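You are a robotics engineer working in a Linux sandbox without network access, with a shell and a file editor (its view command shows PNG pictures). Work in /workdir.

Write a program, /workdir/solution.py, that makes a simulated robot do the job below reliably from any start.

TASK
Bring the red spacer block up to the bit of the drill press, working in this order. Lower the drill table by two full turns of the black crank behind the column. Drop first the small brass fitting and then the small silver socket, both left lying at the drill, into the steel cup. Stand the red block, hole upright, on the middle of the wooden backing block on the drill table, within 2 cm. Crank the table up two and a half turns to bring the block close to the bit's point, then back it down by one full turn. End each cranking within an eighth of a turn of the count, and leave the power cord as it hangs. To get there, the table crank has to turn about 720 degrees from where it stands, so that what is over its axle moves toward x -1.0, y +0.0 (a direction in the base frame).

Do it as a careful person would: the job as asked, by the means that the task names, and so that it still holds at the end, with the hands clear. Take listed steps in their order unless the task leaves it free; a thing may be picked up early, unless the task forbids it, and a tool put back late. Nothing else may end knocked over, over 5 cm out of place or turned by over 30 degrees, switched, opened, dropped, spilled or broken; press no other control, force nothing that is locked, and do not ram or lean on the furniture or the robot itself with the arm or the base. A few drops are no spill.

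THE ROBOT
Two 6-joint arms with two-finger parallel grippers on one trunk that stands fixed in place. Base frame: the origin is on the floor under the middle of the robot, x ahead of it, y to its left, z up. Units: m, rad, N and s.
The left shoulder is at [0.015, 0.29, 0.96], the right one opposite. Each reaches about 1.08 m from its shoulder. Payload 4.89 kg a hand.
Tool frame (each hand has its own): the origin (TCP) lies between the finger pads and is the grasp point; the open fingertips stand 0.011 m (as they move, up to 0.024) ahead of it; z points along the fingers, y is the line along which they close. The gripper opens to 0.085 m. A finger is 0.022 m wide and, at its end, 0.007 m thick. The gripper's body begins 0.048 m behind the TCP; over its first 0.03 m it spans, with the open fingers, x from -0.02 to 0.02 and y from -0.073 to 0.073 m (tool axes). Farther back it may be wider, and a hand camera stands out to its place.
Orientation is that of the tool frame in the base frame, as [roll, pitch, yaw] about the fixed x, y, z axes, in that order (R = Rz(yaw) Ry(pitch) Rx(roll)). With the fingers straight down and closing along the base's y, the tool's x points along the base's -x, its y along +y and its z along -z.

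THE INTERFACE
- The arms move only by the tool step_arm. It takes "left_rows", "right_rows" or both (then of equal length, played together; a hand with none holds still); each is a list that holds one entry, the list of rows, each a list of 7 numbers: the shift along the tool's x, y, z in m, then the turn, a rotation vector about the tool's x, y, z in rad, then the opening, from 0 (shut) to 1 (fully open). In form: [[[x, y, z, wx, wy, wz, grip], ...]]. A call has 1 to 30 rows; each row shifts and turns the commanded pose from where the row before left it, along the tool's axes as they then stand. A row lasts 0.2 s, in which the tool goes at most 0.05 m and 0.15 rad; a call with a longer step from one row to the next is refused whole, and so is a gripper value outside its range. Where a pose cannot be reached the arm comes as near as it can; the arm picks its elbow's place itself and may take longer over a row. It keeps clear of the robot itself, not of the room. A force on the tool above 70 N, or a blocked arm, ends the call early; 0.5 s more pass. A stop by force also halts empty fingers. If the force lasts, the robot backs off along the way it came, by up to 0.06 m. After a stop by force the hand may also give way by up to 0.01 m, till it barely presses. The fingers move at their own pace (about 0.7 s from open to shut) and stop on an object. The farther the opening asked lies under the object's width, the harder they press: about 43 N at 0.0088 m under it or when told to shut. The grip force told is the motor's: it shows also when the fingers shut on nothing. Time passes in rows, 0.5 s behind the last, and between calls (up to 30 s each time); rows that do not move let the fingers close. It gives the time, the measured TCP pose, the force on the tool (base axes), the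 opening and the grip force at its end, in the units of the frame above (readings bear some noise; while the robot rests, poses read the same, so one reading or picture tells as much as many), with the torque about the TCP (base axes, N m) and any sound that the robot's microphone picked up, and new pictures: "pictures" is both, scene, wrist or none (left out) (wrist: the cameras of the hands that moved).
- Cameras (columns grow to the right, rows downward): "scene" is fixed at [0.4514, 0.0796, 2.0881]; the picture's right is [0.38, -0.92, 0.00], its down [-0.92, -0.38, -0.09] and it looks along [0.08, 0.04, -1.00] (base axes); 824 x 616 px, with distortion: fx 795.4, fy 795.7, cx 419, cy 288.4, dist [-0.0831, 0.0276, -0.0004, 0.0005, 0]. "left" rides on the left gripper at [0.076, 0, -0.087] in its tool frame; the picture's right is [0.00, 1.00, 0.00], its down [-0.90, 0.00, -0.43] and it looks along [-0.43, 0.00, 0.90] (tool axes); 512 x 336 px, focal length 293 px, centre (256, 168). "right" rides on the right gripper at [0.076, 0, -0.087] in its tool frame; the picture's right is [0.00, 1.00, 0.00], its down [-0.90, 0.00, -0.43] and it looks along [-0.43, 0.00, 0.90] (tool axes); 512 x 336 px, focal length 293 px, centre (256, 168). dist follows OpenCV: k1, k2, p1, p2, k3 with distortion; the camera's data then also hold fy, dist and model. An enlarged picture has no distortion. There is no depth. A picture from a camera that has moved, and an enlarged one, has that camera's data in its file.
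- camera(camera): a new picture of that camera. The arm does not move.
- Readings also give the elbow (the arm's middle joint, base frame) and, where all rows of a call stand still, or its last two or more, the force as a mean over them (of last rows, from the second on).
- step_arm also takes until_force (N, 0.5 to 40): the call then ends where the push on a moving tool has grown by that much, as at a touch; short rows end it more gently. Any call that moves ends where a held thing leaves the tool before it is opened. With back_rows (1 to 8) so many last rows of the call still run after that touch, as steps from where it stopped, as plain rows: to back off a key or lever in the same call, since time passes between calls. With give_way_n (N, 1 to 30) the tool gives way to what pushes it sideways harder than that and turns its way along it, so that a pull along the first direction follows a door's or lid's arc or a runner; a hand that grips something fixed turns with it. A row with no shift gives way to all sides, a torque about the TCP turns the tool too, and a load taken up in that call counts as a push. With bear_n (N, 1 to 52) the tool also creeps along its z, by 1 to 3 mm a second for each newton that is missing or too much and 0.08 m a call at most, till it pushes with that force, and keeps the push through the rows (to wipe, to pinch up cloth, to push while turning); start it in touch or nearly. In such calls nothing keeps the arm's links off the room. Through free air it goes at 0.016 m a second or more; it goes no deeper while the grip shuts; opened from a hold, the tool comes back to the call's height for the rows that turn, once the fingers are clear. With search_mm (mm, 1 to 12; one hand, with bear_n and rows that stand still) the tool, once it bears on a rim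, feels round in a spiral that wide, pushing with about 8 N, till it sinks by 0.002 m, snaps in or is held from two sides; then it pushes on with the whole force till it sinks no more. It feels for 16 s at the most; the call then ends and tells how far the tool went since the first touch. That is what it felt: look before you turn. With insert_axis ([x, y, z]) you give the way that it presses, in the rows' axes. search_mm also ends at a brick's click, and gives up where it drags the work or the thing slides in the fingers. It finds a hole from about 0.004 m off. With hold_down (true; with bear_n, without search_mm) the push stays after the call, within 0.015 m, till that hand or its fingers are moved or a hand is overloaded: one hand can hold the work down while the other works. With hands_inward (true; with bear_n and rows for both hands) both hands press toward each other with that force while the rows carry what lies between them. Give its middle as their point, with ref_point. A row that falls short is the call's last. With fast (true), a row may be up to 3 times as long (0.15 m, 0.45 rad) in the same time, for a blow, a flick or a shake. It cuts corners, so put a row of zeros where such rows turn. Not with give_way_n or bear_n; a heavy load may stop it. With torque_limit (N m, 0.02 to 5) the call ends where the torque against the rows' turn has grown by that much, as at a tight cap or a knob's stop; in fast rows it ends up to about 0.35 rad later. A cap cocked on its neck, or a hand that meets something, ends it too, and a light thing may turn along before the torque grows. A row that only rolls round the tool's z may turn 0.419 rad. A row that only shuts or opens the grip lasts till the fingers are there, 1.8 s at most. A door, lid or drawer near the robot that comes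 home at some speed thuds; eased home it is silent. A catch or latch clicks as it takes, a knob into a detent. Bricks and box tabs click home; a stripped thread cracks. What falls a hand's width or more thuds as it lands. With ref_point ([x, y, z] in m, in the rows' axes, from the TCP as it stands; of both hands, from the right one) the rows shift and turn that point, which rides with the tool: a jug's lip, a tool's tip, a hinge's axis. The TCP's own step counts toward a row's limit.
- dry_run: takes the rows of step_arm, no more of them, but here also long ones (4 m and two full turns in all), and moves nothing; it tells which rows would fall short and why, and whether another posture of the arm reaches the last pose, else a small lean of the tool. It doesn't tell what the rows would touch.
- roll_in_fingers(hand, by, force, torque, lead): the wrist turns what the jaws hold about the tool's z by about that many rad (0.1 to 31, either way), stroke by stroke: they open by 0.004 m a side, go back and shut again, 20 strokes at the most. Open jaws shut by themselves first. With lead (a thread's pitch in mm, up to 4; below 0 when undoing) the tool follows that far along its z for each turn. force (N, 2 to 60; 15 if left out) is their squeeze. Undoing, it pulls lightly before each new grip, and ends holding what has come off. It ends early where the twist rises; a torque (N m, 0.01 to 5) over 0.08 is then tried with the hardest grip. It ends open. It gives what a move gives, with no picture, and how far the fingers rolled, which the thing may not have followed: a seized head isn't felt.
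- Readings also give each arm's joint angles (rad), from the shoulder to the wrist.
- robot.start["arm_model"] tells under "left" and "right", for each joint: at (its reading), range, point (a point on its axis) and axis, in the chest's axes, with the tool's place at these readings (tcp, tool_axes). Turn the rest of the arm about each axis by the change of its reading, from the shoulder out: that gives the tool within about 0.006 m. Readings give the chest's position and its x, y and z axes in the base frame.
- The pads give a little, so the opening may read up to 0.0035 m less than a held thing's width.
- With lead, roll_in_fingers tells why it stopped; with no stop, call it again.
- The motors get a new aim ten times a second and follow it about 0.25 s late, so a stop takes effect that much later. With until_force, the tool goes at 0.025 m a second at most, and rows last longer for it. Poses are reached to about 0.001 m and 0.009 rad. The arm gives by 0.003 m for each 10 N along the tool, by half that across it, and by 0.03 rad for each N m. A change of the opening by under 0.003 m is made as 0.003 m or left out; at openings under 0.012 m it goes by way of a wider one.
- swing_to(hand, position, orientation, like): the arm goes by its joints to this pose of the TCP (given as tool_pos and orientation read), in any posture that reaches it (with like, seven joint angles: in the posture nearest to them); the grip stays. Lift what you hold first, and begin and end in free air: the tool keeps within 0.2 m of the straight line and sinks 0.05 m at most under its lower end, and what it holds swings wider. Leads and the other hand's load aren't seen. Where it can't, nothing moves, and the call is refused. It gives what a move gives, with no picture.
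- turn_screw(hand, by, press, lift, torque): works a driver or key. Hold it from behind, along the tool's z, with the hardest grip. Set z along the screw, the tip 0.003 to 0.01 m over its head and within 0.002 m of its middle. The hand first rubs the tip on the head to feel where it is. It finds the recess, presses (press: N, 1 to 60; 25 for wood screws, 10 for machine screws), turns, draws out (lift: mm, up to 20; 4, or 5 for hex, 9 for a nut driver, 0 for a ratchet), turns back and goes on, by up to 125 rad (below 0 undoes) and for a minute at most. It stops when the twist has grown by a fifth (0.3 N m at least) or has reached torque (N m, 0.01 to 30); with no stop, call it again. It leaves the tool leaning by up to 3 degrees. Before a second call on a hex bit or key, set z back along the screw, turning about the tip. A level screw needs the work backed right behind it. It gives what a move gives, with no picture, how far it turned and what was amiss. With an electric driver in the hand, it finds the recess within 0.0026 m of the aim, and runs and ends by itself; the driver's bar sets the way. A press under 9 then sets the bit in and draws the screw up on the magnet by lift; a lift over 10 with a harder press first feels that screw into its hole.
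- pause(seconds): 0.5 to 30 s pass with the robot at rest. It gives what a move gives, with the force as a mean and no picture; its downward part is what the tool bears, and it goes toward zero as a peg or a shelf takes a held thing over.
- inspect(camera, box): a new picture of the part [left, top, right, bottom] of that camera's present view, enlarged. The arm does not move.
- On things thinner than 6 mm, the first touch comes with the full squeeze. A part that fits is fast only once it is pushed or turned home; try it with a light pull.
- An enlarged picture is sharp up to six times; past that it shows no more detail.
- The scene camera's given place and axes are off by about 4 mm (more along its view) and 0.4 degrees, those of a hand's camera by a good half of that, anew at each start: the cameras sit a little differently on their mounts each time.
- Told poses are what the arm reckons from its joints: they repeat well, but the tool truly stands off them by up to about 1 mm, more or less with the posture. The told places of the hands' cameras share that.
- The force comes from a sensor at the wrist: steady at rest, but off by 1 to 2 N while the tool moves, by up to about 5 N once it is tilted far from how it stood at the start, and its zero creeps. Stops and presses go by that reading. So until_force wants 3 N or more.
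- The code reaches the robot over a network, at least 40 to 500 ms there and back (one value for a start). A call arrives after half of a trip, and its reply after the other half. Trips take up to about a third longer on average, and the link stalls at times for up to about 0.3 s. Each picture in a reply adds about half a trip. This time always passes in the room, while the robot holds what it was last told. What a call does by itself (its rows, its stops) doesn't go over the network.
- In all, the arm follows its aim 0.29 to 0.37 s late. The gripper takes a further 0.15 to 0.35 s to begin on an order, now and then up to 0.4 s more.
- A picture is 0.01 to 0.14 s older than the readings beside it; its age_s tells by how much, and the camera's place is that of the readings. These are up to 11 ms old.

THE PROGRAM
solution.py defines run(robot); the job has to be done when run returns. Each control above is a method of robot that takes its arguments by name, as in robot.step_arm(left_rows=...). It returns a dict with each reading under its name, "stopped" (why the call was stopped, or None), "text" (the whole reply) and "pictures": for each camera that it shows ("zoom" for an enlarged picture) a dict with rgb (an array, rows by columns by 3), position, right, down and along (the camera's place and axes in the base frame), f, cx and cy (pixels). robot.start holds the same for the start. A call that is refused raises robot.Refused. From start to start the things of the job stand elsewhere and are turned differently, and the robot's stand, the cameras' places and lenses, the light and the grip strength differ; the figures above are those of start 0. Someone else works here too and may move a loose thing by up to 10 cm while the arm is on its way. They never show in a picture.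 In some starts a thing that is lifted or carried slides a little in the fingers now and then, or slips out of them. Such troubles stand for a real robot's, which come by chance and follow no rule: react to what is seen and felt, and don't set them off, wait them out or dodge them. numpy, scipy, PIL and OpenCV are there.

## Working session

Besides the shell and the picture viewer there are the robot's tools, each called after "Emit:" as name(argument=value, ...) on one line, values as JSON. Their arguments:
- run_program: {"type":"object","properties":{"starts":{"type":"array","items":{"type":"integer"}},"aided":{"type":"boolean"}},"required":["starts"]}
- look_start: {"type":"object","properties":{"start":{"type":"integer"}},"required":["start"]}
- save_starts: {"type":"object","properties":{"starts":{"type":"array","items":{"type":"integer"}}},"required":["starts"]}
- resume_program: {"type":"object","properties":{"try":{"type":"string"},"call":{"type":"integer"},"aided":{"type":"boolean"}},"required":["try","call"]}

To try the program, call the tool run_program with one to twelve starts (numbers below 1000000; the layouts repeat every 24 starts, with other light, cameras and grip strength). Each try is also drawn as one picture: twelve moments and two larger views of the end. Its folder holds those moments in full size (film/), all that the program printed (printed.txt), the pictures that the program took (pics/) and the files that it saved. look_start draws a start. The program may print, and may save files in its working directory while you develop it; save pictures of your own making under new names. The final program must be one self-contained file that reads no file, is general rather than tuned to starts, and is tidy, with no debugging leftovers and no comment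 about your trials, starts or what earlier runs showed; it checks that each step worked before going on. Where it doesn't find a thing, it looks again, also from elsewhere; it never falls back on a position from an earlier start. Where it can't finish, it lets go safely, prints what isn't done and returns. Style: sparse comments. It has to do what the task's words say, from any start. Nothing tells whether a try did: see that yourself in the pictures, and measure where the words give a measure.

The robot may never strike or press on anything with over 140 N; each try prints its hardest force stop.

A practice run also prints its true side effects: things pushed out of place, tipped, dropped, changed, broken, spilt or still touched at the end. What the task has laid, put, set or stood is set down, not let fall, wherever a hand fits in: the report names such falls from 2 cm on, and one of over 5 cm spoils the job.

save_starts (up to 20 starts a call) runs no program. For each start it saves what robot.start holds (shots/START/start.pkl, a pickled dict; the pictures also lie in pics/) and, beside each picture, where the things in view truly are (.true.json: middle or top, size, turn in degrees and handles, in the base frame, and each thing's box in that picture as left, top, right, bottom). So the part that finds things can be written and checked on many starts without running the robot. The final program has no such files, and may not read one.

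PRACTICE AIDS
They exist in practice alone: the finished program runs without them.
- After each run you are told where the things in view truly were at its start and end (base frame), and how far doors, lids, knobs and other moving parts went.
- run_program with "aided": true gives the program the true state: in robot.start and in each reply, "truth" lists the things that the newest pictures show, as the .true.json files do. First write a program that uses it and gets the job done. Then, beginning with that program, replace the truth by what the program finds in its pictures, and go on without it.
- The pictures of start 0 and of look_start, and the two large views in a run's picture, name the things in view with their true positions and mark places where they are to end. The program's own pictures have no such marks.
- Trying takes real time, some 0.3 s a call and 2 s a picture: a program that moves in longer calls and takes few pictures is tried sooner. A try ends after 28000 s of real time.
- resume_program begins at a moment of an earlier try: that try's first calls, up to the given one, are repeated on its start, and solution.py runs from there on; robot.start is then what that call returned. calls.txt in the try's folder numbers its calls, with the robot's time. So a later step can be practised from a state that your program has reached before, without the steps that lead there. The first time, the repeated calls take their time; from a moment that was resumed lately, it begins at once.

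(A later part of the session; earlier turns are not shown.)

```bash
cd /workdir; cat src/10_geometry.py src/20_planning.py
```

```text
"""Drill press job: lower the table, clear two parts into the cup, set the spacer under the bit, raise the table.

Plans are made in the drill's frame: origin on the floor under the middle of the backing block,
y toward the column, z up. Heights of things on the table are given for the table's first level.
"""
import itertools
from dataclasses import dataclass, replace

import cv2
import numpy as np
from scipy import ndimage, optimize
from scipy.spatial.transform import Rotation

UP = np.array([0.0, 0.0, 1.0])
TURN = 2 * np.pi
rad = np.radians

TABLE_TOP, WOOD_TOP = 1.093, 1.131
TABLE_LOW, TABLE_HIGH = np.array([-0.149, -0.141]), np.array([0.157, 0.159])
BIT, BIT_TIP, BIT_RADIUS = np.array([0.004, -0.001]), 1.170, 0.005
COLUMN = np.array([0.004, 0.219])
AXLE, CRANK_RADIUS, HANDLE_RADIUS = np.array([-0.016, 0.387, 1.07]), 0.08, 0.011
LEAD = 0.015
SIZES = {'wood': (0.16, 0.21, 0.038), 'cup': (0.072, 0.072, 0.075), 'fitting': (0.044, 0.015, 0.013),
         'socket': (0.022, 0.022, 0.028), 'block': (0.04, 0.04, 0.025)}
CUP_FOOT, CUP_RIM = 0.031, 0.035

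FULL_OPEN, TOOL_LENGTH, FINGER_REACH = 0.085, 0.242, 0.0245
CAMERA_AT = np.array([0.076, 0.0, -0.087])
CAMERA_PITCH = rad(25.4)


class Failure(Exception):
    """A step can't be done."""


def turn_about(axis, angle):
    angle = np.asarray(angle, float)
    i, j = (axis + 1) % 3, (axis + 2) % 3
    m = np.zeros(angle.shape + (3, 3))
    m[..., axis, axis] = 1
    m[..., i, i] = m[..., j, j] = np.cos(angle)
    m[..., j, i] = np.sin(angle)
    m[..., i, j] = -np.sin(angle)
    return m


def wrap(angle, period=TURN):
    return (angle + period / 2) % period - period / 2


def length(v):
    return np.sqrt((np.asarray(v) ** 2).sum(-1))


def flat(heading):
    return np.stack([np.cos(heading), np.sin(heading), np.zeros_like(heading)], -1)


def attitude(heading, tilt, roll):
    """Tool axes with the fingers `tilt` below level; roll 0 has the hand's camera on top."""
    ahead = np.array([[0.0, 0, 1], [0, -1, 0], [1, 0, 0]])
    return turn_about(2, heading) @ turn_about(1, tilt) @ ahead @ turn_about(2, roll)


def poses_of(states):
    """States are rows of x, y, z, heading, tilt, roll."""
    states = np.atleast_2d(states)
    return states[:, :3], attitude(*states[:, 3:].T)


def shifted(state, shift):
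    return state + np.concatenate([shift, np.zeros_like(shift)], -1)


def subdivide(points, scale, step):
    out = [points[0][None]]
    for a, b in zip(points[:-1], points[1:]):
        n = max(1, int(np.ceil(length((b - a) * scale) / step)))
        out.append(np.linspace(a, b, n + 1)[1:])
    return np.concatenate(out)


@dataclass
class Thing:
    """A loose thing; `foot` is the height of what it stands on, for the table's first level."""
    kind: str
    xy: np.ndarray
    yaw: float = 0.0
    foot: float = WOOD_TOP
    tipped: bool = False

    @property
    def size(self):
        a, b, c = SIZES[self.kind]
        return np.array((c, b, a) if self.tipped else (a, b, c))

    def centre(self, level):
        return np.array([*self.xy, self.foot + level + self.size[2] / 2])

    def balls(self, level):
        radius = min(self.size.min() / 2 + 0.001, 0.007)
        spans = [np.linspace(radius - s / 2, s / 2 - radius, int(np.ceil(s / 0.016))) for s in self.size]
        grid = np.array(list(itertools.product(*spans))) * (self.size > 0.016)
        return np.c_[grid @ turn_about(2, self.yaw).T + self.centre(level), np.full(len(grid), radius + 0.001)]


def box_distance(p, low, high):
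    d = np.abs(p - np.add(low, high) / 2) - np.subtract(high, low) / 2
    return length(np.maximum(d, 0)) + np.minimum(d.max(-1), 0)


def post_distance(p, xy, radius, bottom, top):
    side = length(p[..., :2] - xy) - radius
    end = np.maximum(bottom - p[..., 2], p[..., 2] - top)
    return np.hypot(np.maximum(side, 0), np.maximum(end, 0)) + np.minimum(np.maximum(side, end), 0)


def cup_distance(p, xy, foot):
    height = SIZES['cup'][2]
    r, z = length(p[..., :2] - xy), p[..., 2] - foot
    along = np.clip(z / height, 0, 1)
    wall = np.hypot(r - (CUP_FOOT + (CUP_RIM - CUP_FOOT) * along), z - along * height)
    return wall - 0.0015


class Site:
    """Where the drill stands, how its crank is turned and what lies on its table."""

    BOXES = [((-0.075, -0.055, 1.455), (0.085, 0.30, 1.69)),      # head
             ((-0.04, -0.095, 1.52), (0.05, 0.0, 1.69)),          # switch
             ((-0.125, -0.135, 1.66), (0.135, 0.5, 2.1)),         # belt cover
             ((0.03, -0.08, 1.38), (0.12, -0.02, 1.69)),          # depth stop
             ((0.09, -0.12, 1.32), (0.20, 0.22, 1.69)),           # feed levers
             ((0.11, 0.25, 0.5), (0.30, 0.65, 1.5)),              # power cord
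             ((0.04, 0.25, 1.2), (0.15, 0.32, 1.5)),
             ((0.0, 0.27, 1.335), (0.15, 0.42, 1.46)),            # motor lead
             ((-3.0, 0.648, 0.0), (3.0, 1.5, 3.0))]               # wall
    POSTS = [(BIT, BIT_RADIUS, BIT_TIP, 1.3), (BIT, 0.027, 1.29, 1.4), (BIT, 0.042, 1.385, 1.42),
             (BIT, 0.062, 1.405, 1.69), (COLUMN, 0.044, 0.0, 1.5), (COLUMN, 0.052, 1.2, 1.242),
             (np.array([0.004, 0.38]), 0.082, 1.44, 1.69)]

    def __init__(self, xy, yaw):
        self.place(xy, yaw)
        self.crank = 0.0
        self.things = {'wood': Thing('wood', np.zeros(2), 0.0, TABLE_TOP)}
        self.surveyed = False

    def place(self, xy, yaw):
        self.origin, self.yaw, self.axes = np.array([*xy, 0.0]), yaw, turn_about(2, yaw)

    @property
    def level(self):
        return LEAD * self.crank / TURN

    def to_base(self, p):
        return p @ self.axes.T + self.origin

    def from_base(self, p):
        return (p - self.origin) @ self.axes

    def handle(self, angle):
        angle = np.asarray(angle, float)
        return AXLE + np.stack([-CRANK_RADIUS * np.sin(angle), np.zeros_like(angle),
                                LEAD * angle / TURN - CRANK_RADIUS * np.cos(angle)], -1)

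    def distance(self, p, skip=(), sink=0.0, near=0.08):
        """Distance of points from all but the things in `skip`, with table and wood taken `sink` lower."""
        level, x = self.level, AXLE[0]
        boxes = self.BOXES + [((*TABLE_LOW - 0.003, 1.0 + level), (*TABLE_HIGH + 0.003, TABLE_TOP + level - sink))]
        if 'handle' in skip:
            boxes.append(((x - 0.09, 0.25, 0.94), (x + 0.09, 0.334, 1.17)))
        else:
            ends = np.array([self.handle(self.crank), AXLE + UP * level])
            boxes.append(((ends[:, 0].min() - 0.02, 0.25, ends[:, 2].min() - 0.02),
                          (ends[:, 0].max() + 0.02, 0.402, ends[:, 2].max() + 0.02)))
        if not self.surveyed and 'unseen' not in skip:
            boxes.append(((-0.15, -0.14, 1.0), (0.15, 0.15, WOOD_TOP + level + 0.03)))
            boxes.append(((-0.08, -0.11, 1.0), (0.1, 0.12, WOOD_TOP + level + 0.08)))
        d = np.full(p.shape[:-1], 1.0)
        low, high = p.reshape(-1, 3).min(0) - near, p.reshape(-1, 3).max(0) + near
        for a, b in boxes:
            if (a < high).all() and (b > low).all():
                d = np.minimum(d, box_distance(p, a, b))
        for xy, radius, bottom, top in self.POSTS + [(COLUMN, 0.062, 0.92 + level, 1.087 + level)]:
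            if ((*xy - radius, bottom) < high).all() and ((*xy + radius, top) > low).all():
                d = np.minimum(d, post_distance(p, xy, radius, bottom, top))
        for name, thing in self.things.items():
            centre, half = thing.centre(level), thing.size / 2
            if name in skip or (centre - length(half) > high).any() or (centre + length(half) < low).any():
                continue
            if thing.kind == 'cup':
                d = np.minimum(d, cup_distance(p, thing.xy, thing.foot + level))
            elif thing.kind == 'socket' and not thing.tipped:
                d = np.minimum(d, post_distance(p, thing.xy, half[0], centre[2] - half[2], centre[2] + half[2]))
            else:
                top = half - UP * sink * (thing.kind == 'wood')
                d = np.minimum(d, box_distance((p - centre) @ turn_about(2, thing.yaw), -half, top))
        return d


def gripper_balls(width):
    """Balls (x, y, z, radius in the tool frame) that cover the gripper, its camera and the flange."""
    half = width / 2
    tip = np.sqrt(0.0575 ** 2 - (half - 0.0057) ** 2) - 0.0328
    spread = (width - 0.03) / 0.055
    knee, knuckle = np.array([0.062 + 0.005 * spread, -0.075 - 0.017 * spread]), np.array([half + 0.026, tip - 0.052])
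    finger = [(x, half + 0.0035, tip - z, 0.004) for x in (-0.0075, 0, 0.0075) for z in (0.0035, 0.011, 0.02, 0.03)]
    finger += [(x, half + 0.007, tip - z, 0.007) for x in (-0.005, 0.005) for z in (0.013, 0.024, 0.035)]
    finger += [(x, *yz, 0.009) for x in (-0.011, 0.011)
               for yz in np.linspace((half + 0.008, tip - 0.046), (0.013, -0.07), 4)]
    finger += [(x, *knuckle, 0.008) for x in (-0.006, 0.006)]
    finger += [(0, *yz, 0.009) for yz in np.linspace(knuckle, knee, 5)[1:]]
    finger += [(0, 0.046, -0.079, 0.012), (0, 0.014, -0.068, 0.018), (0, 0.022, -0.088, 0.021)]
    finger += [(-0.044, 0.007, z, 0.015) for z in (-0.095, -0.113)] + [(0.081, 0.004, -0.101, 0.017)]
    body = [(*(0.024 * flat(a)[:2]), -0.113, 0.015) for a in np.arange(8) * TURN / 8]
    body += [(0.045, 0, -0.119, 0.008), (0.058, 0, -0.113, 0.008)]
    body += [(0, 0, z, 0.044) for z in (-0.145, -0.175, -0.21, -0.242, -0.265)]
    return np.concatenate([finger, np.array(finger) * (1, -1, 1, 1), body])


class Arm:
    """Kinematics of one six-joint arm, with its present posture and commanded pose."""

    UPPER, FORE, SIDEWAYS, WRIST = 0.425, 0.392, 0.134, 0.1
    JOINTS = [0, 1, 3, 4, 5, 6]
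    LINK_RADII = np.repeat([0.075, 0.065, 0.072, 0.055, 0.052], [2, 6, 3, 8, 6])

    def __init__(self, name, start):
        model = start['arm_model'][name]
        self.name, self.side = name, 1 if name == 'right' else -1
        self.base = np.add(start['chest position'], model['point'][0])
        self.low, self.high = (np.array(model['range'])[self.JOINTS] + (0.11, -0.11)).T
        self.low[2], self.high[4] = 0.28, 2.4
        self.rest_axes = np.array([[-1.0, 0, 0], [0, 0, self.side], [0, self.side, 0]])
        self.read(start)
        self.aim = self.pose
        self.opening = self.width

    def read(self, reply):
        self.q = np.array(reply[self.name + '_joint angles'])[self.JOINTS]
        self.pose = (np.array(reply[self.name + '_tool_pos']),
                     Rotation.from_euler('xyz', reply[self.name + '_orientation']).as_matrix())
        self.width = reply[self.name + '_width']
        self.force = np.array(reply[self.name + '_contact_force'])

    def take_up_drift(self):
        """Contact can shift the commanded pose, which a free hand then shows."""
        turn = Rotation.from_matrix(self.aim[1].T @ self.pose[1]).magnitude()
        if length(self.pose[0] - self.aim[0]) > 0.0014 or turn > 0.012:
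            self.aim = self.pose

    def forward(self, q):
        """Tool positions, tool axes and the middles of the balls that cover the links."""
        q = np.atleast_2d(q)
        yaw, pitch = self.side * q[:, 0], q[:, 1] + q[:, 2] - q[:, 3]
        out, inward = flat(yaw), self.side * flat(yaw + np.pi / 2)

        def ray(angle):
            return np.sin(angle)[:, None] * out + np.cos(angle)[:, None] * UP

        upper, fore, wrist = ray(q[:, 1]), ray(q[:, 1] + q[:, 2]), ray(pitch + np.pi / 2)
        elbow = self.base + self.UPPER * upper
        hand = elbow + self.FORE * fore
        axes = (turn_about(2, yaw) @ turn_about(1, pitch) @ turn_about(0, -self.side * q[:, 4])
                @ turn_about(1, q[:, 5]) @ self.rest_axes)
        position = hand + self.SIDEWAYS * inward + self.WRIST * wrist + TOOL_LENGTH * axes[:, :, 2]
        links = [self.base + s * inward for s in (0.0, 0.15)]
        links += [self.base + 0.138 * inward + s * upper for s in np.linspace(0.07, 0.36, 6)]
        links += [elbow + s * inward for s in (0.155, 0.08, 0.007)]
        links += [elbow + 0.007 * inward + s * fore for s in np.linspace(0.06, 0.35, 8)]
        links += [hand + s * inward for s in (-0.015, 0.035, 0.085)]
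        links += [hand + self.SIDEWAYS * inward + s * wrist for s in (-0.022, 0.015, 0.055)]
        return position, axes, np.stack(links, 1)

    def inverse(self, position, axes, flip):
        """Joint angles with the wrist on side `flip` (1 or -1); nan where there are none."""
        w = position - TOOL_LENGTH * axes[:, :, 2] - self.base
        with np.errstate(invalid='ignore'):
            reach = np.sqrt(w[:, 0] ** 2 + w[:, 1] ** 2 - self.SIDEWAYS ** 2)
            yaw = np.arctan2(w[:, 1], w[:, 0]) - np.arctan2(self.side * self.SIDEWAYS, reach)
            m = turn_about(2, -yaw) @ axes @ self.rest_axes.T
            sign = -self.side * flip
            pitch = np.arctan2(sign * m[:, 0, 1], sign * m[:, 2, 1])
            x, z = reach - self.WRIST * np.cos(pitch), w[:, 2] + self.WRIST * np.sin(pitch)
            elbow = np.arccos((x * x + z * z - self.UPPER ** 2 - self.FORE ** 2) / (2 * self.UPPER * self.FORE))
            lift = np.arctan2(x, z) - np.arctan2(self.FORE * np.sin(elbow), self.UPPER + self.FORE * np.cos(elbow))
            middle = (self.low[3] + self.high[3]) / 2
            q = np.stack([wrap(self.side * yaw), lift, elbow, middle + wrap(lift + elbow - pitch - middle),
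                          flip * np.arccos(np.clip(m[:, 1, 1], -1, 1)),
                          np.arctan2(sign * m[:, 1, 0], -sign * m[:, 1, 2])], 1)
        q[~self.allows(q) | (reach < 0.1)] = np.nan
        return q

    def allows(self, q):
        return ((q > self.low) & (q < self.high)).all(-1) & (np.abs(np.sin(q[..., 4])) > 0.24)

    @property
    def flip(self):
        return 1 if self.q[4] > 0 else -1

    def coarse_balls(self, position, axes, links):
        hand = np.array([(0, 0, -0.25, 0.055), (0, 0, -0.19, 0.05), (0, 0, -0.12, 0.06), (0.08, 0, -0.1, 0.03),
                         (0, 0.035, -0.06, 0.05), (0, -0.035, -0.06, 0.05), (0, 0, -0.01, 0.06)])
        points = position[:, None] + hand[:, :3] @ axes.transpose(0, 2, 1)
        return np.concatenate([links, points], 1), np.concatenate([self.LINK_RADII, hand[:, 3]])


JOINT_SCALE = np.array([0.7, 0.7, 0.5, 0.3, 0.27, 0.1])
STATE_SCALE = np.array([1, 1, 1, 0.2, 0.2, 0.1])


def find_route(start, goal, is_free, low, high, scale, step, rounds, rng):
    """Corner points from start to goal by two random trees, then shortened; None if none is found."""

    def advance(a, b):
        points = subdivide([a, b], scale, step)[1:]
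        free = is_free(points)
        return points[:len(points) if free.all() else max(free.argmin() - 1, 0)], free.all()

    if advance(start, goal)[1]:
        return [start, goal]
    trees = [([start], [-1]), ([goal], [-1])]

    def grow(tree, target, most):
        nodes, parents = tree
        gaps = length((np.array(nodes) - target) * scale)
        k = gaps.argmin()
        points, whole = advance(nodes[k], nodes[k] + (target - nodes[k]) * min(1, most / max(gaps[k], 1e-9)))
        if len(points):
            nodes.append(points[-1])
            parents.append(k)
        return len(points) > 0, whole

    def branch(tree):
        k, points = len(tree[0]) - 1, []
        while k >= 0:
            points.append(tree[0][k])
            k = tree[1][k]
        return points

    for i in range(rounds):
        mine, other = trees[i % 2], trees[1 - i % 2]
        spread = rng.choice([0.03, 0.1, 0.3])
        target = np.clip(mine[0][rng.integers(len(mine[0]))] + rng.normal(size=len(start)) * spread / scale, low, high)
        if grow(mine, target, 20 * step)[0] and grow(other, mine[0][-1], np.inf)[1]:
            break
    else:
        return None
    route = branch(trees[0])[::-1] + branch(trees[1])[1:]
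    for _ in range(40):
        if len(route) < 3:
            break
        i, j = np.sort(rng.choice(len(route) - 1, 2, replace=False))
        a, b = (route[k] + (route[k + 1] - route[k]) * rng.random() for k in (i, j))
        if advance(a, b)[1]:
            route = route[:i + 1] + [a, b] + route[j + 1:]
    pruned, k = [start], 0
    while k < len(route) - 1:
        k = next(j for j in range(len(route) - 1, k, -1) if j == k + 1 or advance(route[k], route[j])[1])
        pruned.append(route[k])
    return pruned


@dataclass
class Hand:
    """An arm in one wrist posture, with an opening and a load (balls in the tool frame), for planning."""
    site: Site
    arm: Arm
    flip: int
    width: float
    load: np.ndarray = None
    skip: tuple = ()
    sink: float = 0.0
    other: Arm = None
    body_margin: float = 0.0

    def joints(self, position, axes):
        return self.arm.inverse(self.site.to_base(position), self.site.axes @ axes, self.flip)

    def room_at(self, q):
        """Clearance of each posture; -1 where the arm can't take it."""
        q = np.atleast_2d(q)
        room = np.full(len(q), -1.0)
        balls = gripper_balls(self.width)
        if self.load is not None:
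            balls = np.concatenate([balls, self.load])
        valid = np.flatnonzero(self.arm.allows(q))
        for rows in np.array_split(valid, len(valid) // 400 + 1) if len(valid) else []:
            position, axes, links = self.arm.forward(q[rows])
            points = position[:, None] + balls[:, :3] @ axes.transpose(0, 2, 1)
            gaps = [self.site.distance(self.site.from_base(points), self.skip, self.sink) - balls[:, 3],
                    self.site.distance(self.site.from_base(links), self.skip, near=0.14) - Arm.LINK_RADII]
            points, radii = self.arm.coarse_balls(position, axes, links)
            body = [box_distance(points[:, 4:], (-0.15, -0.56, 0.0), (0.18, 0.56, 0.81)) - radii[4:] + 0.02,
                    post_distance(points, (-0.07, 0), 0.04, 0.0, 1.5) - radii,
                    box_distance(points, (-0.13, -0.13, 1.48), (0.02, 0.13, 1.72)) - radii]
            pairs = [(points[:, 19:], radii[19:], points[:, :9], radii[:9]),
                     (points[:, 27:], radii[27:], points[:, 9:19], radii[9:19])]
            if self.other is not None:
                pairs.append((points, radii, *self.other.coarse_balls(*self.other.forward(self.other.q))))
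            body += [(length(a[:, :, None] - b[:, None]) - rb).min(2) - ra for a, ra, b, rb in pairs]
            gaps += [5 * (gap - self.body_margin) for gap in body]
            room[rows] = np.minimum(np.concatenate(gaps, 1).min(1), 0.06)
        return room

    def room(self, states):
        return self.room_at(self.joints(*poses_of(states)))

    def room_along(self, position, axes):
        q = self.joints(position, axes)
        if np.isnan(q).any() or np.abs(np.diff(q, axis=0)).max(initial=0) > 0.6:
            return -1.0
        return self.room_at(q).min()

    def room_through(self, states):
        return self.room_along(*poses_of(subdivide(states, STATE_SCALE, 0.006)))

    def margin_test(self, ends, margin):
        """Postures pass with `margin` of room, or less close to a tighter end of the way."""
        rooms, places = self.room_at(ends) - 0.001, self.arm.forward(ends)[0]

        def passes(q):
            away = length(self.arm.forward(np.nan_to_num(q))[0][:, None] - places)
            return self.room_at(q) > np.minimum(margin, (rooms + 0.1 * away).min(1))
        return passes

    def joint_route(self, start, goal, rng):
        low, high = self.arm.low.copy(), self.arm.high.copy()
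        low[4], high[4] = sorted((0.25 * self.flip, 2.85 * self.flip))
        for margin, rounds in ((0.035, 150), (0.02, 500), (0.01, 1500)):
            route = find_route(start, goal, self.margin_test(np.array([start, goal]), margin),
                               low, high, JOINT_SCALE, 0.012, rounds, rng)
            if route:
                return route
        return None

    def carry_route(self, start, goal, low, high, rng):
        """A way between two states that keeps within the given bounds."""
        ends = self.joints(*poses_of([start, goal]))
        low, high = np.minimum(low, np.minimum(start, goal)), np.maximum(high, np.maximum(start, goal))
        for margin, rounds in ((0.012, 150), (0.007, 300)):
            passes = self.margin_test(ends, margin)
            route = find_route(start, goal, lambda s: passes(self.joints(*poses_of(s))),
                               low, high, STATE_SCALE, 0.005, rounds, rng)
            if route and self.room_through(route) > 0:
                return route
        return None
```

```bash
cd /workdir; cat src/30_motion.py src/40_grasps.py
```

```text
class Blocked(Exception):
    """A move ended early."""


def states_grid(headings, tilts, rolls=(0.0, np.pi)):
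    angles = np.array(list(itertools.product(headings, tilts, rolls)))
    return np.c_[np.zeros((len(angles), 3)), angles]


class Mover:
    """Carries out collision-checked moves of both arms."""

    FLIPS = (1,)

    def __init__(self, robot):
        self.robot = robot
        self.arms = [Arm(name, robot.start) for name in ('left', 'right')]
        self.rng = np.random.default_rng(0)
        self.site = None
        self.parked = {}
        self.body_margin = 0.036
        self.active = None
        self.reply = robot.start

    def other(self, arm):
        return self.arms[1 - self.arms.index(arm)]

    def hand(self, arm, width=None, **options):
        """The arm as it is now, beside the other arm."""
        return Hand(self.site, arm, arm.flip, arm.width if width is None else width, other=self.other(arm),
                    body_margin=self.body_margin, **options)

    def hands(self, width, **options):
        return [Hand(self.site, arm, flip, width, body_margin=self.body_margin, **options)
                for arm in self.arms for flip in self.FLIPS]

    def switch_cost(self, hand):
        return (hand.arm is not self.active) + 2 * (hand.flip != hand.arm.flip)

    def note(self, reply):
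        self.reply = reply
        for arm in self.arms:
            arm.read(reply)

    def play(self, arm, positions, axes, openings=None, held=False, **options):
        """One row for each pose (base frame); `held` if the hand is bound to something. Raises Blocked."""
        openings = np.broadcast_to(arm.opening if openings is None else openings, len(positions))
        self.parked.pop(arm.name, None)
        for part in np.array_split(np.arange(len(positions)), (len(positions) + 29) // 30):
            if not held:
                arm.take_up_drift()
            rows, aim = [], arm.aim
            for k in part:
                rows.append([*(positions[k] - aim[0]) @ aim[1], *Rotation.from_matrix(aim[1].T @ axes[k]).as_rotvec(),
                             np.clip(openings[k] / FULL_OPEN, 0, 1)])
                aim = positions[k], axes[k]
            order = {arm.name + '_rows': [np.array(rows).tolist()]}
            if len(rows) > 12 and 'fall short' in self.robot.dry_run(**order)['text']:
                self.body_margin += 0.005
                raise Blocked(f'the {arm.name} arm would fall short')
            self.note(self.robot.step_arm(**order, **options))
            arm.aim, arm.opening = aim, openings[part[-1]]
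            if self.reply['stopped'] or length(arm.pose[0] - aim[0]) > 0.012:
                arm.aim = arm.pose
                raise Blocked(self.reply['stopped'] or f'the {arm.name} arm fell short')

    def glide(self, arm, positions, axes, pace=0.012, **options):
        """Through poses of the drill's frame, at `pace` metres a row at most."""
        keys = [arm.aim, *zip(self.site.to_base(positions), self.site.axes @ axes)]
        poses = []
        for (p0, r0), (p1, r1) in zip(keys[:-1], keys[1:]):
            turn = Rotation.from_matrix(r0.T @ r1).as_rotvec()
            n = int(max(length(p1 - p0) / pace, length(turn) / min(0.12, 7 * pace))) + 1
            poses += [(p0 + (p1 - p0) * s, r0 @ Rotation.from_rotvec(turn * s).as_matrix())
                      for s in np.arange(1, n + 1) / n]
        self.play(arm, *map(np.array, zip(*poses)), **options)

    def slide(self, arm, states, pace=0.012, **options):
        """Through states, resting for a row at each so that no corner is cut."""
        legs = [subdivide([a, b], STATE_SCALE, 0.98 * pace)[1:] for a, b in zip(states[:-1], states[1:])]
        dense = np.concatenate([part for leg in legs for part in (leg, leg[-1:])])[:-1]
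        self.glide(arm, *poses_of(dense), pace=pace, **options)

    def grip(self, arm, width):
        self.play(arm, [arm.aim[0]], [arm.aim[1]], width, held=True)
        return arm.width

    def set_down(self, arm, state, depth):
        """Sink from a state till the load is borne; how far that was, or None without a touch."""
        try:
            self.slide(arm, [state, shifted(state, -depth * UP)], pace=0.002, until_force=4)
        except Blocked:
            return state[2] - arm.pose[0][2]
        return None

    def pose_of(self, arm):
        return self.site.from_base(arm.aim[0]), self.site.axes.T @ arm.aim[1]

    def travel(self, arm, goal):
        """Take the empty hand to a posture, slowly where it passes close to something."""
        hand = self.hand(arm)
        start = arm.inverse(arm.aim[0][None], arm.aim[1][None], arm.flip)[0]
        start = np.where(np.isnan(start), arm.q, start)
        route = hand.joint_route(start, goal, self.rng)
        if route is None:
            raise Blocked(f'no free way for the {arm.name} arm')
        rows = []
        for a, b in zip(route[:-1], route[1:]):
            q = subdivide([a, b], JOINT_SCALE, 0.002)
            position, axes, links = arm.forward(q)
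            room = ndimage.minimum_filter1d(hand.room_at(q[::4]), 9).repeat(4)[1:len(q)]
            turn = length(Rotation.from_matrix(axes[1:] @ axes[:-1].transpose(0, 2, 1)).as_rotvec())
            way = np.maximum(length(np.diff(position, axis=0)), length(np.diff(links, axis=0)).max(1))
            cost = np.maximum.reduce([way / np.clip(0.7 * room, 0.012, 0.036), turn / 0.115,
                                      np.abs(np.diff(q, axis=0)).max(1) / 0.2])
            spent = np.r_[0, np.cumsum(cost)]
            marks = np.linspace(0, spent[-1], int(spent[-1]) + 2)[1:]
            rows += [a + (b - a) * s for s in np.interp(marks, spent, np.linspace(0, 1, len(q)))] + [b]
        self.play(arm, *arm.forward(np.array(rows[:-1]))[:2])

    def park(self, arm):
        """Fold the arm up over its base, as far from the work as there is room."""
        if arm.name in self.parked:
            return
        wrist = 1.1 if arm.flip > 0 else 0.0
        q = np.array([(swing, -0.55, 1.65, wrist, arm.flip * np.pi / 2, np.clip(arm.q[5], -1.5, 1.5))
                      for swing in np.arange(-0.9, 0.95, 0.15)])
        hand = self.hand(arm)
        away = length(self.site.from_base(arm.forward(q)[0])[:, :2] - (-0.25, 0.1))
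        self.travel(arm, q[np.argmax(10 * np.minimum(hand.room_at(q), 0.04) + 0.5 * np.minimum(away, 0.45)
                                     - 0.03 * np.abs(q[:, 0]))])
        self.parked[arm.name] = True

    def reach(self, hand, position, axes):
        """Bring a planned hand to a pose of the drill's frame, with its opening."""
        arm = hand.arm
        self.park(self.other(arm))
        self.active = arm
        if hand.width < arm.width - 0.003:
            self.grip(arm, hand.width)
        self.travel(arm, hand.joints(position[None], axes[None])[0])
        if abs(hand.width - arm.width) > 0.003:
            self.grip(arm, hand.width)


SINK = 0.012
STAND_OFF, CRANK_STAND_OFF = 0.05, 0.075


@dataclass
class Pick:
    score: float
    hand: Hand
    state: np.ndarray
    entry: np.ndarray
    span: float


def ways_to_grip(thing):
    """(width between the pads, headings, offset along the thing, cost) for each way of taking it."""
    along, across, _ = thing.size
    if thing.kind == 'socket' and not thing.tipped:
        return [(along, np.arange(24) * TURN / 24, 0.0, 0.0)]
    ways = [(across, 0, (0, 7), (0.0,), 0.0), (along, np.pi / 2, (0, 7), (0.0,), 0.002 * (thing.kind != 'block'))]
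    if thing.kind == 'fitting':
        ways[0] = across, 0, (0, 10, 20), (0.0, -0.007, 0.007), 0.0
    return [(span, thing.yaw + quarter + np.add.outer([0, np.pi], rad(sorted({-error, error}))).ravel(), offset,
             cost + 0.00015 * error + 0.15 * abs(offset))
            for span, quarter, errors, offsets, cost in ways for error in errors for offset in offsets]


def set_on(states, thing, level):
    """Put the pads over the thing, their lowest corner just clear of what it stands on."""
    gap = 0.003 if thing.size[2] < 0.02 else 0.0045
    x, z = (g.ravel() for g in np.meshgrid(np.linspace(-0.011, 0.011, 12), FINGER_REACH - np.linspace(0, 0.037, 19)))
    sin, cos = np.sin(states[:, 4:5]), np.cos(states[:, 4:5])
    ahead, up = z * cos + x * sin, x * cos - z * sin
    rise = gap - up.min(1, keepdims=True)
    touching = up + rise < thing.size[2]
    lead = (ahead * touching).sum(1) / touching.sum(1)
    states[:, :3] = [*thing.xy, thing.foot + level] - lead[:, None] * flat(states[:, 3]) + rise * UP
    return states


def best_way_out(hand, state, distance):
    """(room, state) of the freest straight way from a state to one `distance` back or up."""
    options = []
    for slope in sorted({state[4], rad(20), rad(45), rad(70), rad(90)}):
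        back = shifted(state, distance * (np.sin(slope) * UP - np.cos(slope) * flat(state[3])))
        room = min(hand.room_through([back, state]), replace(hand, sink=0.0, skip=()).room(back)[0] + 0.002)
        options.append((min(room, 0.012) - 0.001 * abs(slope - state[4]), back))
    return max(options, key=lambda option: option[0])


def find_picks(mover, name):
    """The best pick for each arm, wrist posture, side of the camera, tilt and way of gripping."""
    thing, level = mover.site.things[name], mover.site.level
    tilts = rad([20, 25, 30, 35, 40, 45, 50, 60, 70]) if name == 'block' else rad([25, 32, 39, 46, 55, 65, 80])
    groups = {}
    plays = (0.011, 0.0), (0.008, 0.0), (0.008, -0.003), (0.008, 0.003)
    for (span, headings, offset, cost), (play, aside) in itertools.product(ways_to_grip(thing), plays):
        states = set_on(states_grid(headings, tilts), thing, level)
        states = shifted(states, offset * flat(thing.yaw) + aside * flat(states[:, 3] + np.pi / 2))
        for k, hand in enumerate(mover.hands(span + 2 * play, skip=(name,), sink=SINK)):
            rooms = hand.room(states)
            for state, room in zip(states[rooms > 0.002], rooms[rooms > 0.002]):
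                penalty = (cost + 0.002 * abs(state[4] - rad(45)) + 0.001 * (state[5] > 0)
                           + 0.0005 * mover.switch_cost(hand) + 0.4 * (0.011 - play + abs(aside)))
                key = k, state[4], state[5], span
                groups.setdefault(key, []).append((min(room, 0.011) - penalty, penalty, hand, state, span))
    picks = []
    for group in sorted(groups.values(), key=lambda g: -max(c[0] for c in g))[:30]:
        found = []
        for score, penalty, hand, state, span in sorted(group, key=lambda c: -c[0])[:4]:
            room, entry = best_way_out(hand, state, STAND_OFF)
            if room > 0.002:
                found.append(Pick(min(score, room - penalty), hand, state, entry, span))
        picks += sorted(found, key=lambda pick: -pick.score)[:1]
    return sorted(picks, key=lambda pick: -pick.score)


def loaded(pick, name):
    """The pick's hand holding the thing, and the thing's middle in the tool frame."""
    site = pick.hand.site
    balls, (position, axes) = site.things[name].balls(site.level), poses_of(pick.state)
    load = np.c_[(balls[:, :3] - position[0]) @ axes[0], balls[:, 3]]
    return replace(pick.hand, width=pick.span + 0.008, load=load, sink=0.0), load[:, :3].mean(0)


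def find_drop(hand, middle, grasp):
    """(score, state, entry) for letting a held part go low in the cup's mouth."""
    site = hand.site
    cup = site.things['cup']
    rim = cup.foot + site.level + cup.size[2]
    states = states_grid(grasp[3] + rad(np.arange(-120, 121, 15)), rad([30, 40, 50, 60, 70, 80]), [grasp[5]])
    states[:, :3] = [*cup.xy, rim] - poses_of(states)[1] @ middle
    states = states[~np.isnan(hand.joints(*poses_of(states))[:, 0])]
    heights = np.repeat([-0.025, -0.015, -0.005, 0.005, 0.015, 0.025], len(states))
    states = shifted(np.tile(states, (6, 1)), heights[:, None] * UP)
    if not len(states):
        return None
    rooms = hand.room(states)
    scores = (np.minimum(rooms, 0.008) + 0.002 - 0.08 * (heights + 0.025) - 0.0015 * np.abs(states[:, 3] - grasp[3])
              - 0.001 * np.abs(states[:, 4] - grasp[4]))
    for k in np.argsort(-scores)[:25]:
        entry = shifted(states[k], UP * max(0.032 - heights[k], 0.01))
        if rooms[k] > 0.003 and hand.room_through([entry, states[k]]) > max(rooms[k].clip(0, 0.008) - 0.002, 0.003):
            return scores[k], states[k], entry
    return None


def find_stand(hand, middle, grasp):
    """(score, state, entry) for standing the held block on the middle of the backing block."""
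    site = hand.site
    offsets = np.array([(0, 0, 0)] + [r * flat(a) for r in (0.004, 0.008, 0.012) for a in np.arange(8) * TURN / 8])
    states = states_grid(grasp[3] + rad(np.arange(-105, 106, 15)), [grasp[4]], [grasp[5]])
    states[:, :3] = [*site.things['wood'].xy, WOOD_TOP + site.level + SIZES['block'][2] / 2] - poses_of(states)[1] @ middle
    states = shifted(np.repeat(states, len(offsets), 0), np.tile(offsets, (len(states), 1)))
    misses = np.resize(length(offsets), len(states))
    low = replace(hand, sink=SINK)
    rooms = np.minimum(low.room(states), low.room(shifted(states, UP * 0.008)))
    scores = np.minimum(rooms, 0.01) + 0.001 - 0.5 * misses - 0.001 * np.abs(states[:, 3] - grasp[3])
    k = scores.argmax()
    return (scores[k], states[k], shifted(states[k], UP * 0.008)) if rooms[k] > 0.003 else None


def plan_carry(mover, hand, start, entry):
    """A way for a held thing that stays over the table and no higher than it must."""
    low = np.array([-0.13, -0.1, start[2], min(start[3], entry[3]) - 0.5, rad(20), start[5]])
    high = np.array([0.08, 0.1, max(start[2], entry[2]) + 0.015, max(start[3], entry[3]) + 0.5, rad(80), start[5]])
    if start[4] == entry[4]:
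        low[4] = high[4] = start[4]
    raised = np.r_[start[:2], max(start[2], entry[2]), start[3:]]
    direct = [start, raised, entry]
    if hand.room_through(direct) >= min(0.009, hand.room(np.array([start, entry])).min() - 0.001):
        return direct
    return hand.carry_route(start, entry, low, high, mover.rng)


def find_lift(hand, state):
    """(room, state) just off the surface: straight up, or lower and to one side where something is overhead."""
    lifts = [(0.008 * UP, 0.0)] + [(0.006 * UP + 0.012 * flat(a), 0.002) for a in np.arange(12) * TURN / 12]
    options = []
    for lift, cost in lifts:
        room = replace(hand, sink=SINK).room_through([state, shifted(state, lift)])
        options.append((min(room, 0.01) - cost, shifted(state, lift)))
        if room > 0.008:
            break
    return max(options, key=lambda option: option[0])


def plan_transfer(mover, name, find_goal):
    """The pick, the way with the thing in hand, and the state in which it is let go."""
    plans = []
    for pick in find_picks(mover, name):
        if len(plans) >= 6 and pick.score < sorted(plan[0] for plan in plans)[-3] - 0.002:
            break
        hand, middle = loaded(pick, name)
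        room, lifted = find_lift(hand, pick.state)
        goal = find_goal(hand, middle, pick.state) if room > 0 else None
        if goal:
            plans.append((min(pick.score, goal[0], room) + 0.3 * (pick.score + goal[0]), pick, hand, lifted, goal))
    for _, pick, hand, lifted, (_, state, entry) in sorted(plans, key=lambda plan: -plan[0])[:8]:
        route = plan_carry(mover, hand, lifted, entry)
        if route:
            return pick, route, state
    raise Failure(f'no way to move the {name}')


def cup_path(site, goal):
    """Turns and foot places that take the cup to `goal`, its rim dipping under the bit if it stands round it."""
    cup = site.things['cup']
    out = np.r_[(goal - BIT) / length(goal - BIT), 0.0]
    rim, edge = cup.size[2] * UP - CUP_RIM * out, -CUP_FOOT * out
    first, last = cup.xy + rim[:2], goal + rim[:2]
    keys = [(*first, 0, 0), (*first, 0, 0.004), (*last, 0, 0.004)]
    if length(cup.xy - BIT) < CUP_RIM:
        keys[2:2] = [(*BIT - 0.022 * out[:2], rad(36), 0.004), (*last, rad(36), 0.004)]
    keys = subdivide(np.array(keys), np.array([1, 1, 0.07, 1]), 0.004)
    turns = Rotation.from_rotvec(keys[:, 2:3] * np.cross(out, UP)).as_matrix()
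    return turns, np.c_[keys[:, :2] - (turns @ rim)[:, :2], cup.foot + site.level + keys[:, 3] - (turns @ edge)[:, 2]]


def plan_cup_move(mover):
    """The pick and the tool's poses that set the cup just far enough aside to free the middle."""
    site = mover.site
    cup = site.things['cup']
    shell = np.array([(CUP_FOOT + (CUP_RIM - CUP_FOOT) * s) * flat(a) + s * cup.size[2] * UP
                      for s in np.linspace(0, 1, 7) for a in np.arange(24) * TURN / 24])
    states = states_grid(np.arange(24) * TURN / 24, rad([10, 20, 30, 40]))
    states[:, :3] = [*cup.xy, cup.foot + site.level + 0.045]
    grips = [(hand, states[hand.room(states) > 0.004]) for hand in mover.hands(FULL_OPEN)]
    options = []
    for goal in BIT + 0.045 * flat(np.arange(36) * TURN / 36)[:, :2]:
        if length(goal - cup.xy) > 0.043 or length(goal) < 0.045 or abs(goal[0]) > 0.056:
            continue
        turns, feet = cup_path(site, goal)
        clear = site.distance(feet[:, None] + shell @ turns.transpose(0, 2, 1), ('cup',), 0.02).min()
        for hand, starts in grips if clear > 0.004 else []:
            for state in starts:
                position, axes = poses_of(state)
                path = feet + turns @ (position[0] - feet[0]), turns @ axes[0]
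                room = replace(hand, width=0.068, skip=('cup',)).room_along(path[0][::3], path[1][::3])
                score = min(room, 0.012) + min(clear, 0.008) - 0.2 * length(goal - cup.xy) - 0.001 * (state[5] > 0)
                if room > 0.004:
                    options.append((score, hand, state, path, goal))
    for score, hand, state, path, goal in sorted(options, key=lambda option: -option[0])[:20]:
        room, entry = best_way_out(hand, state, STAND_OFF + 0.02)
        if room > 0.003:
            return Pick(score, hand, state, entry, 0.067), path, goal
    raise Failure('no way to set the cup aside')
```

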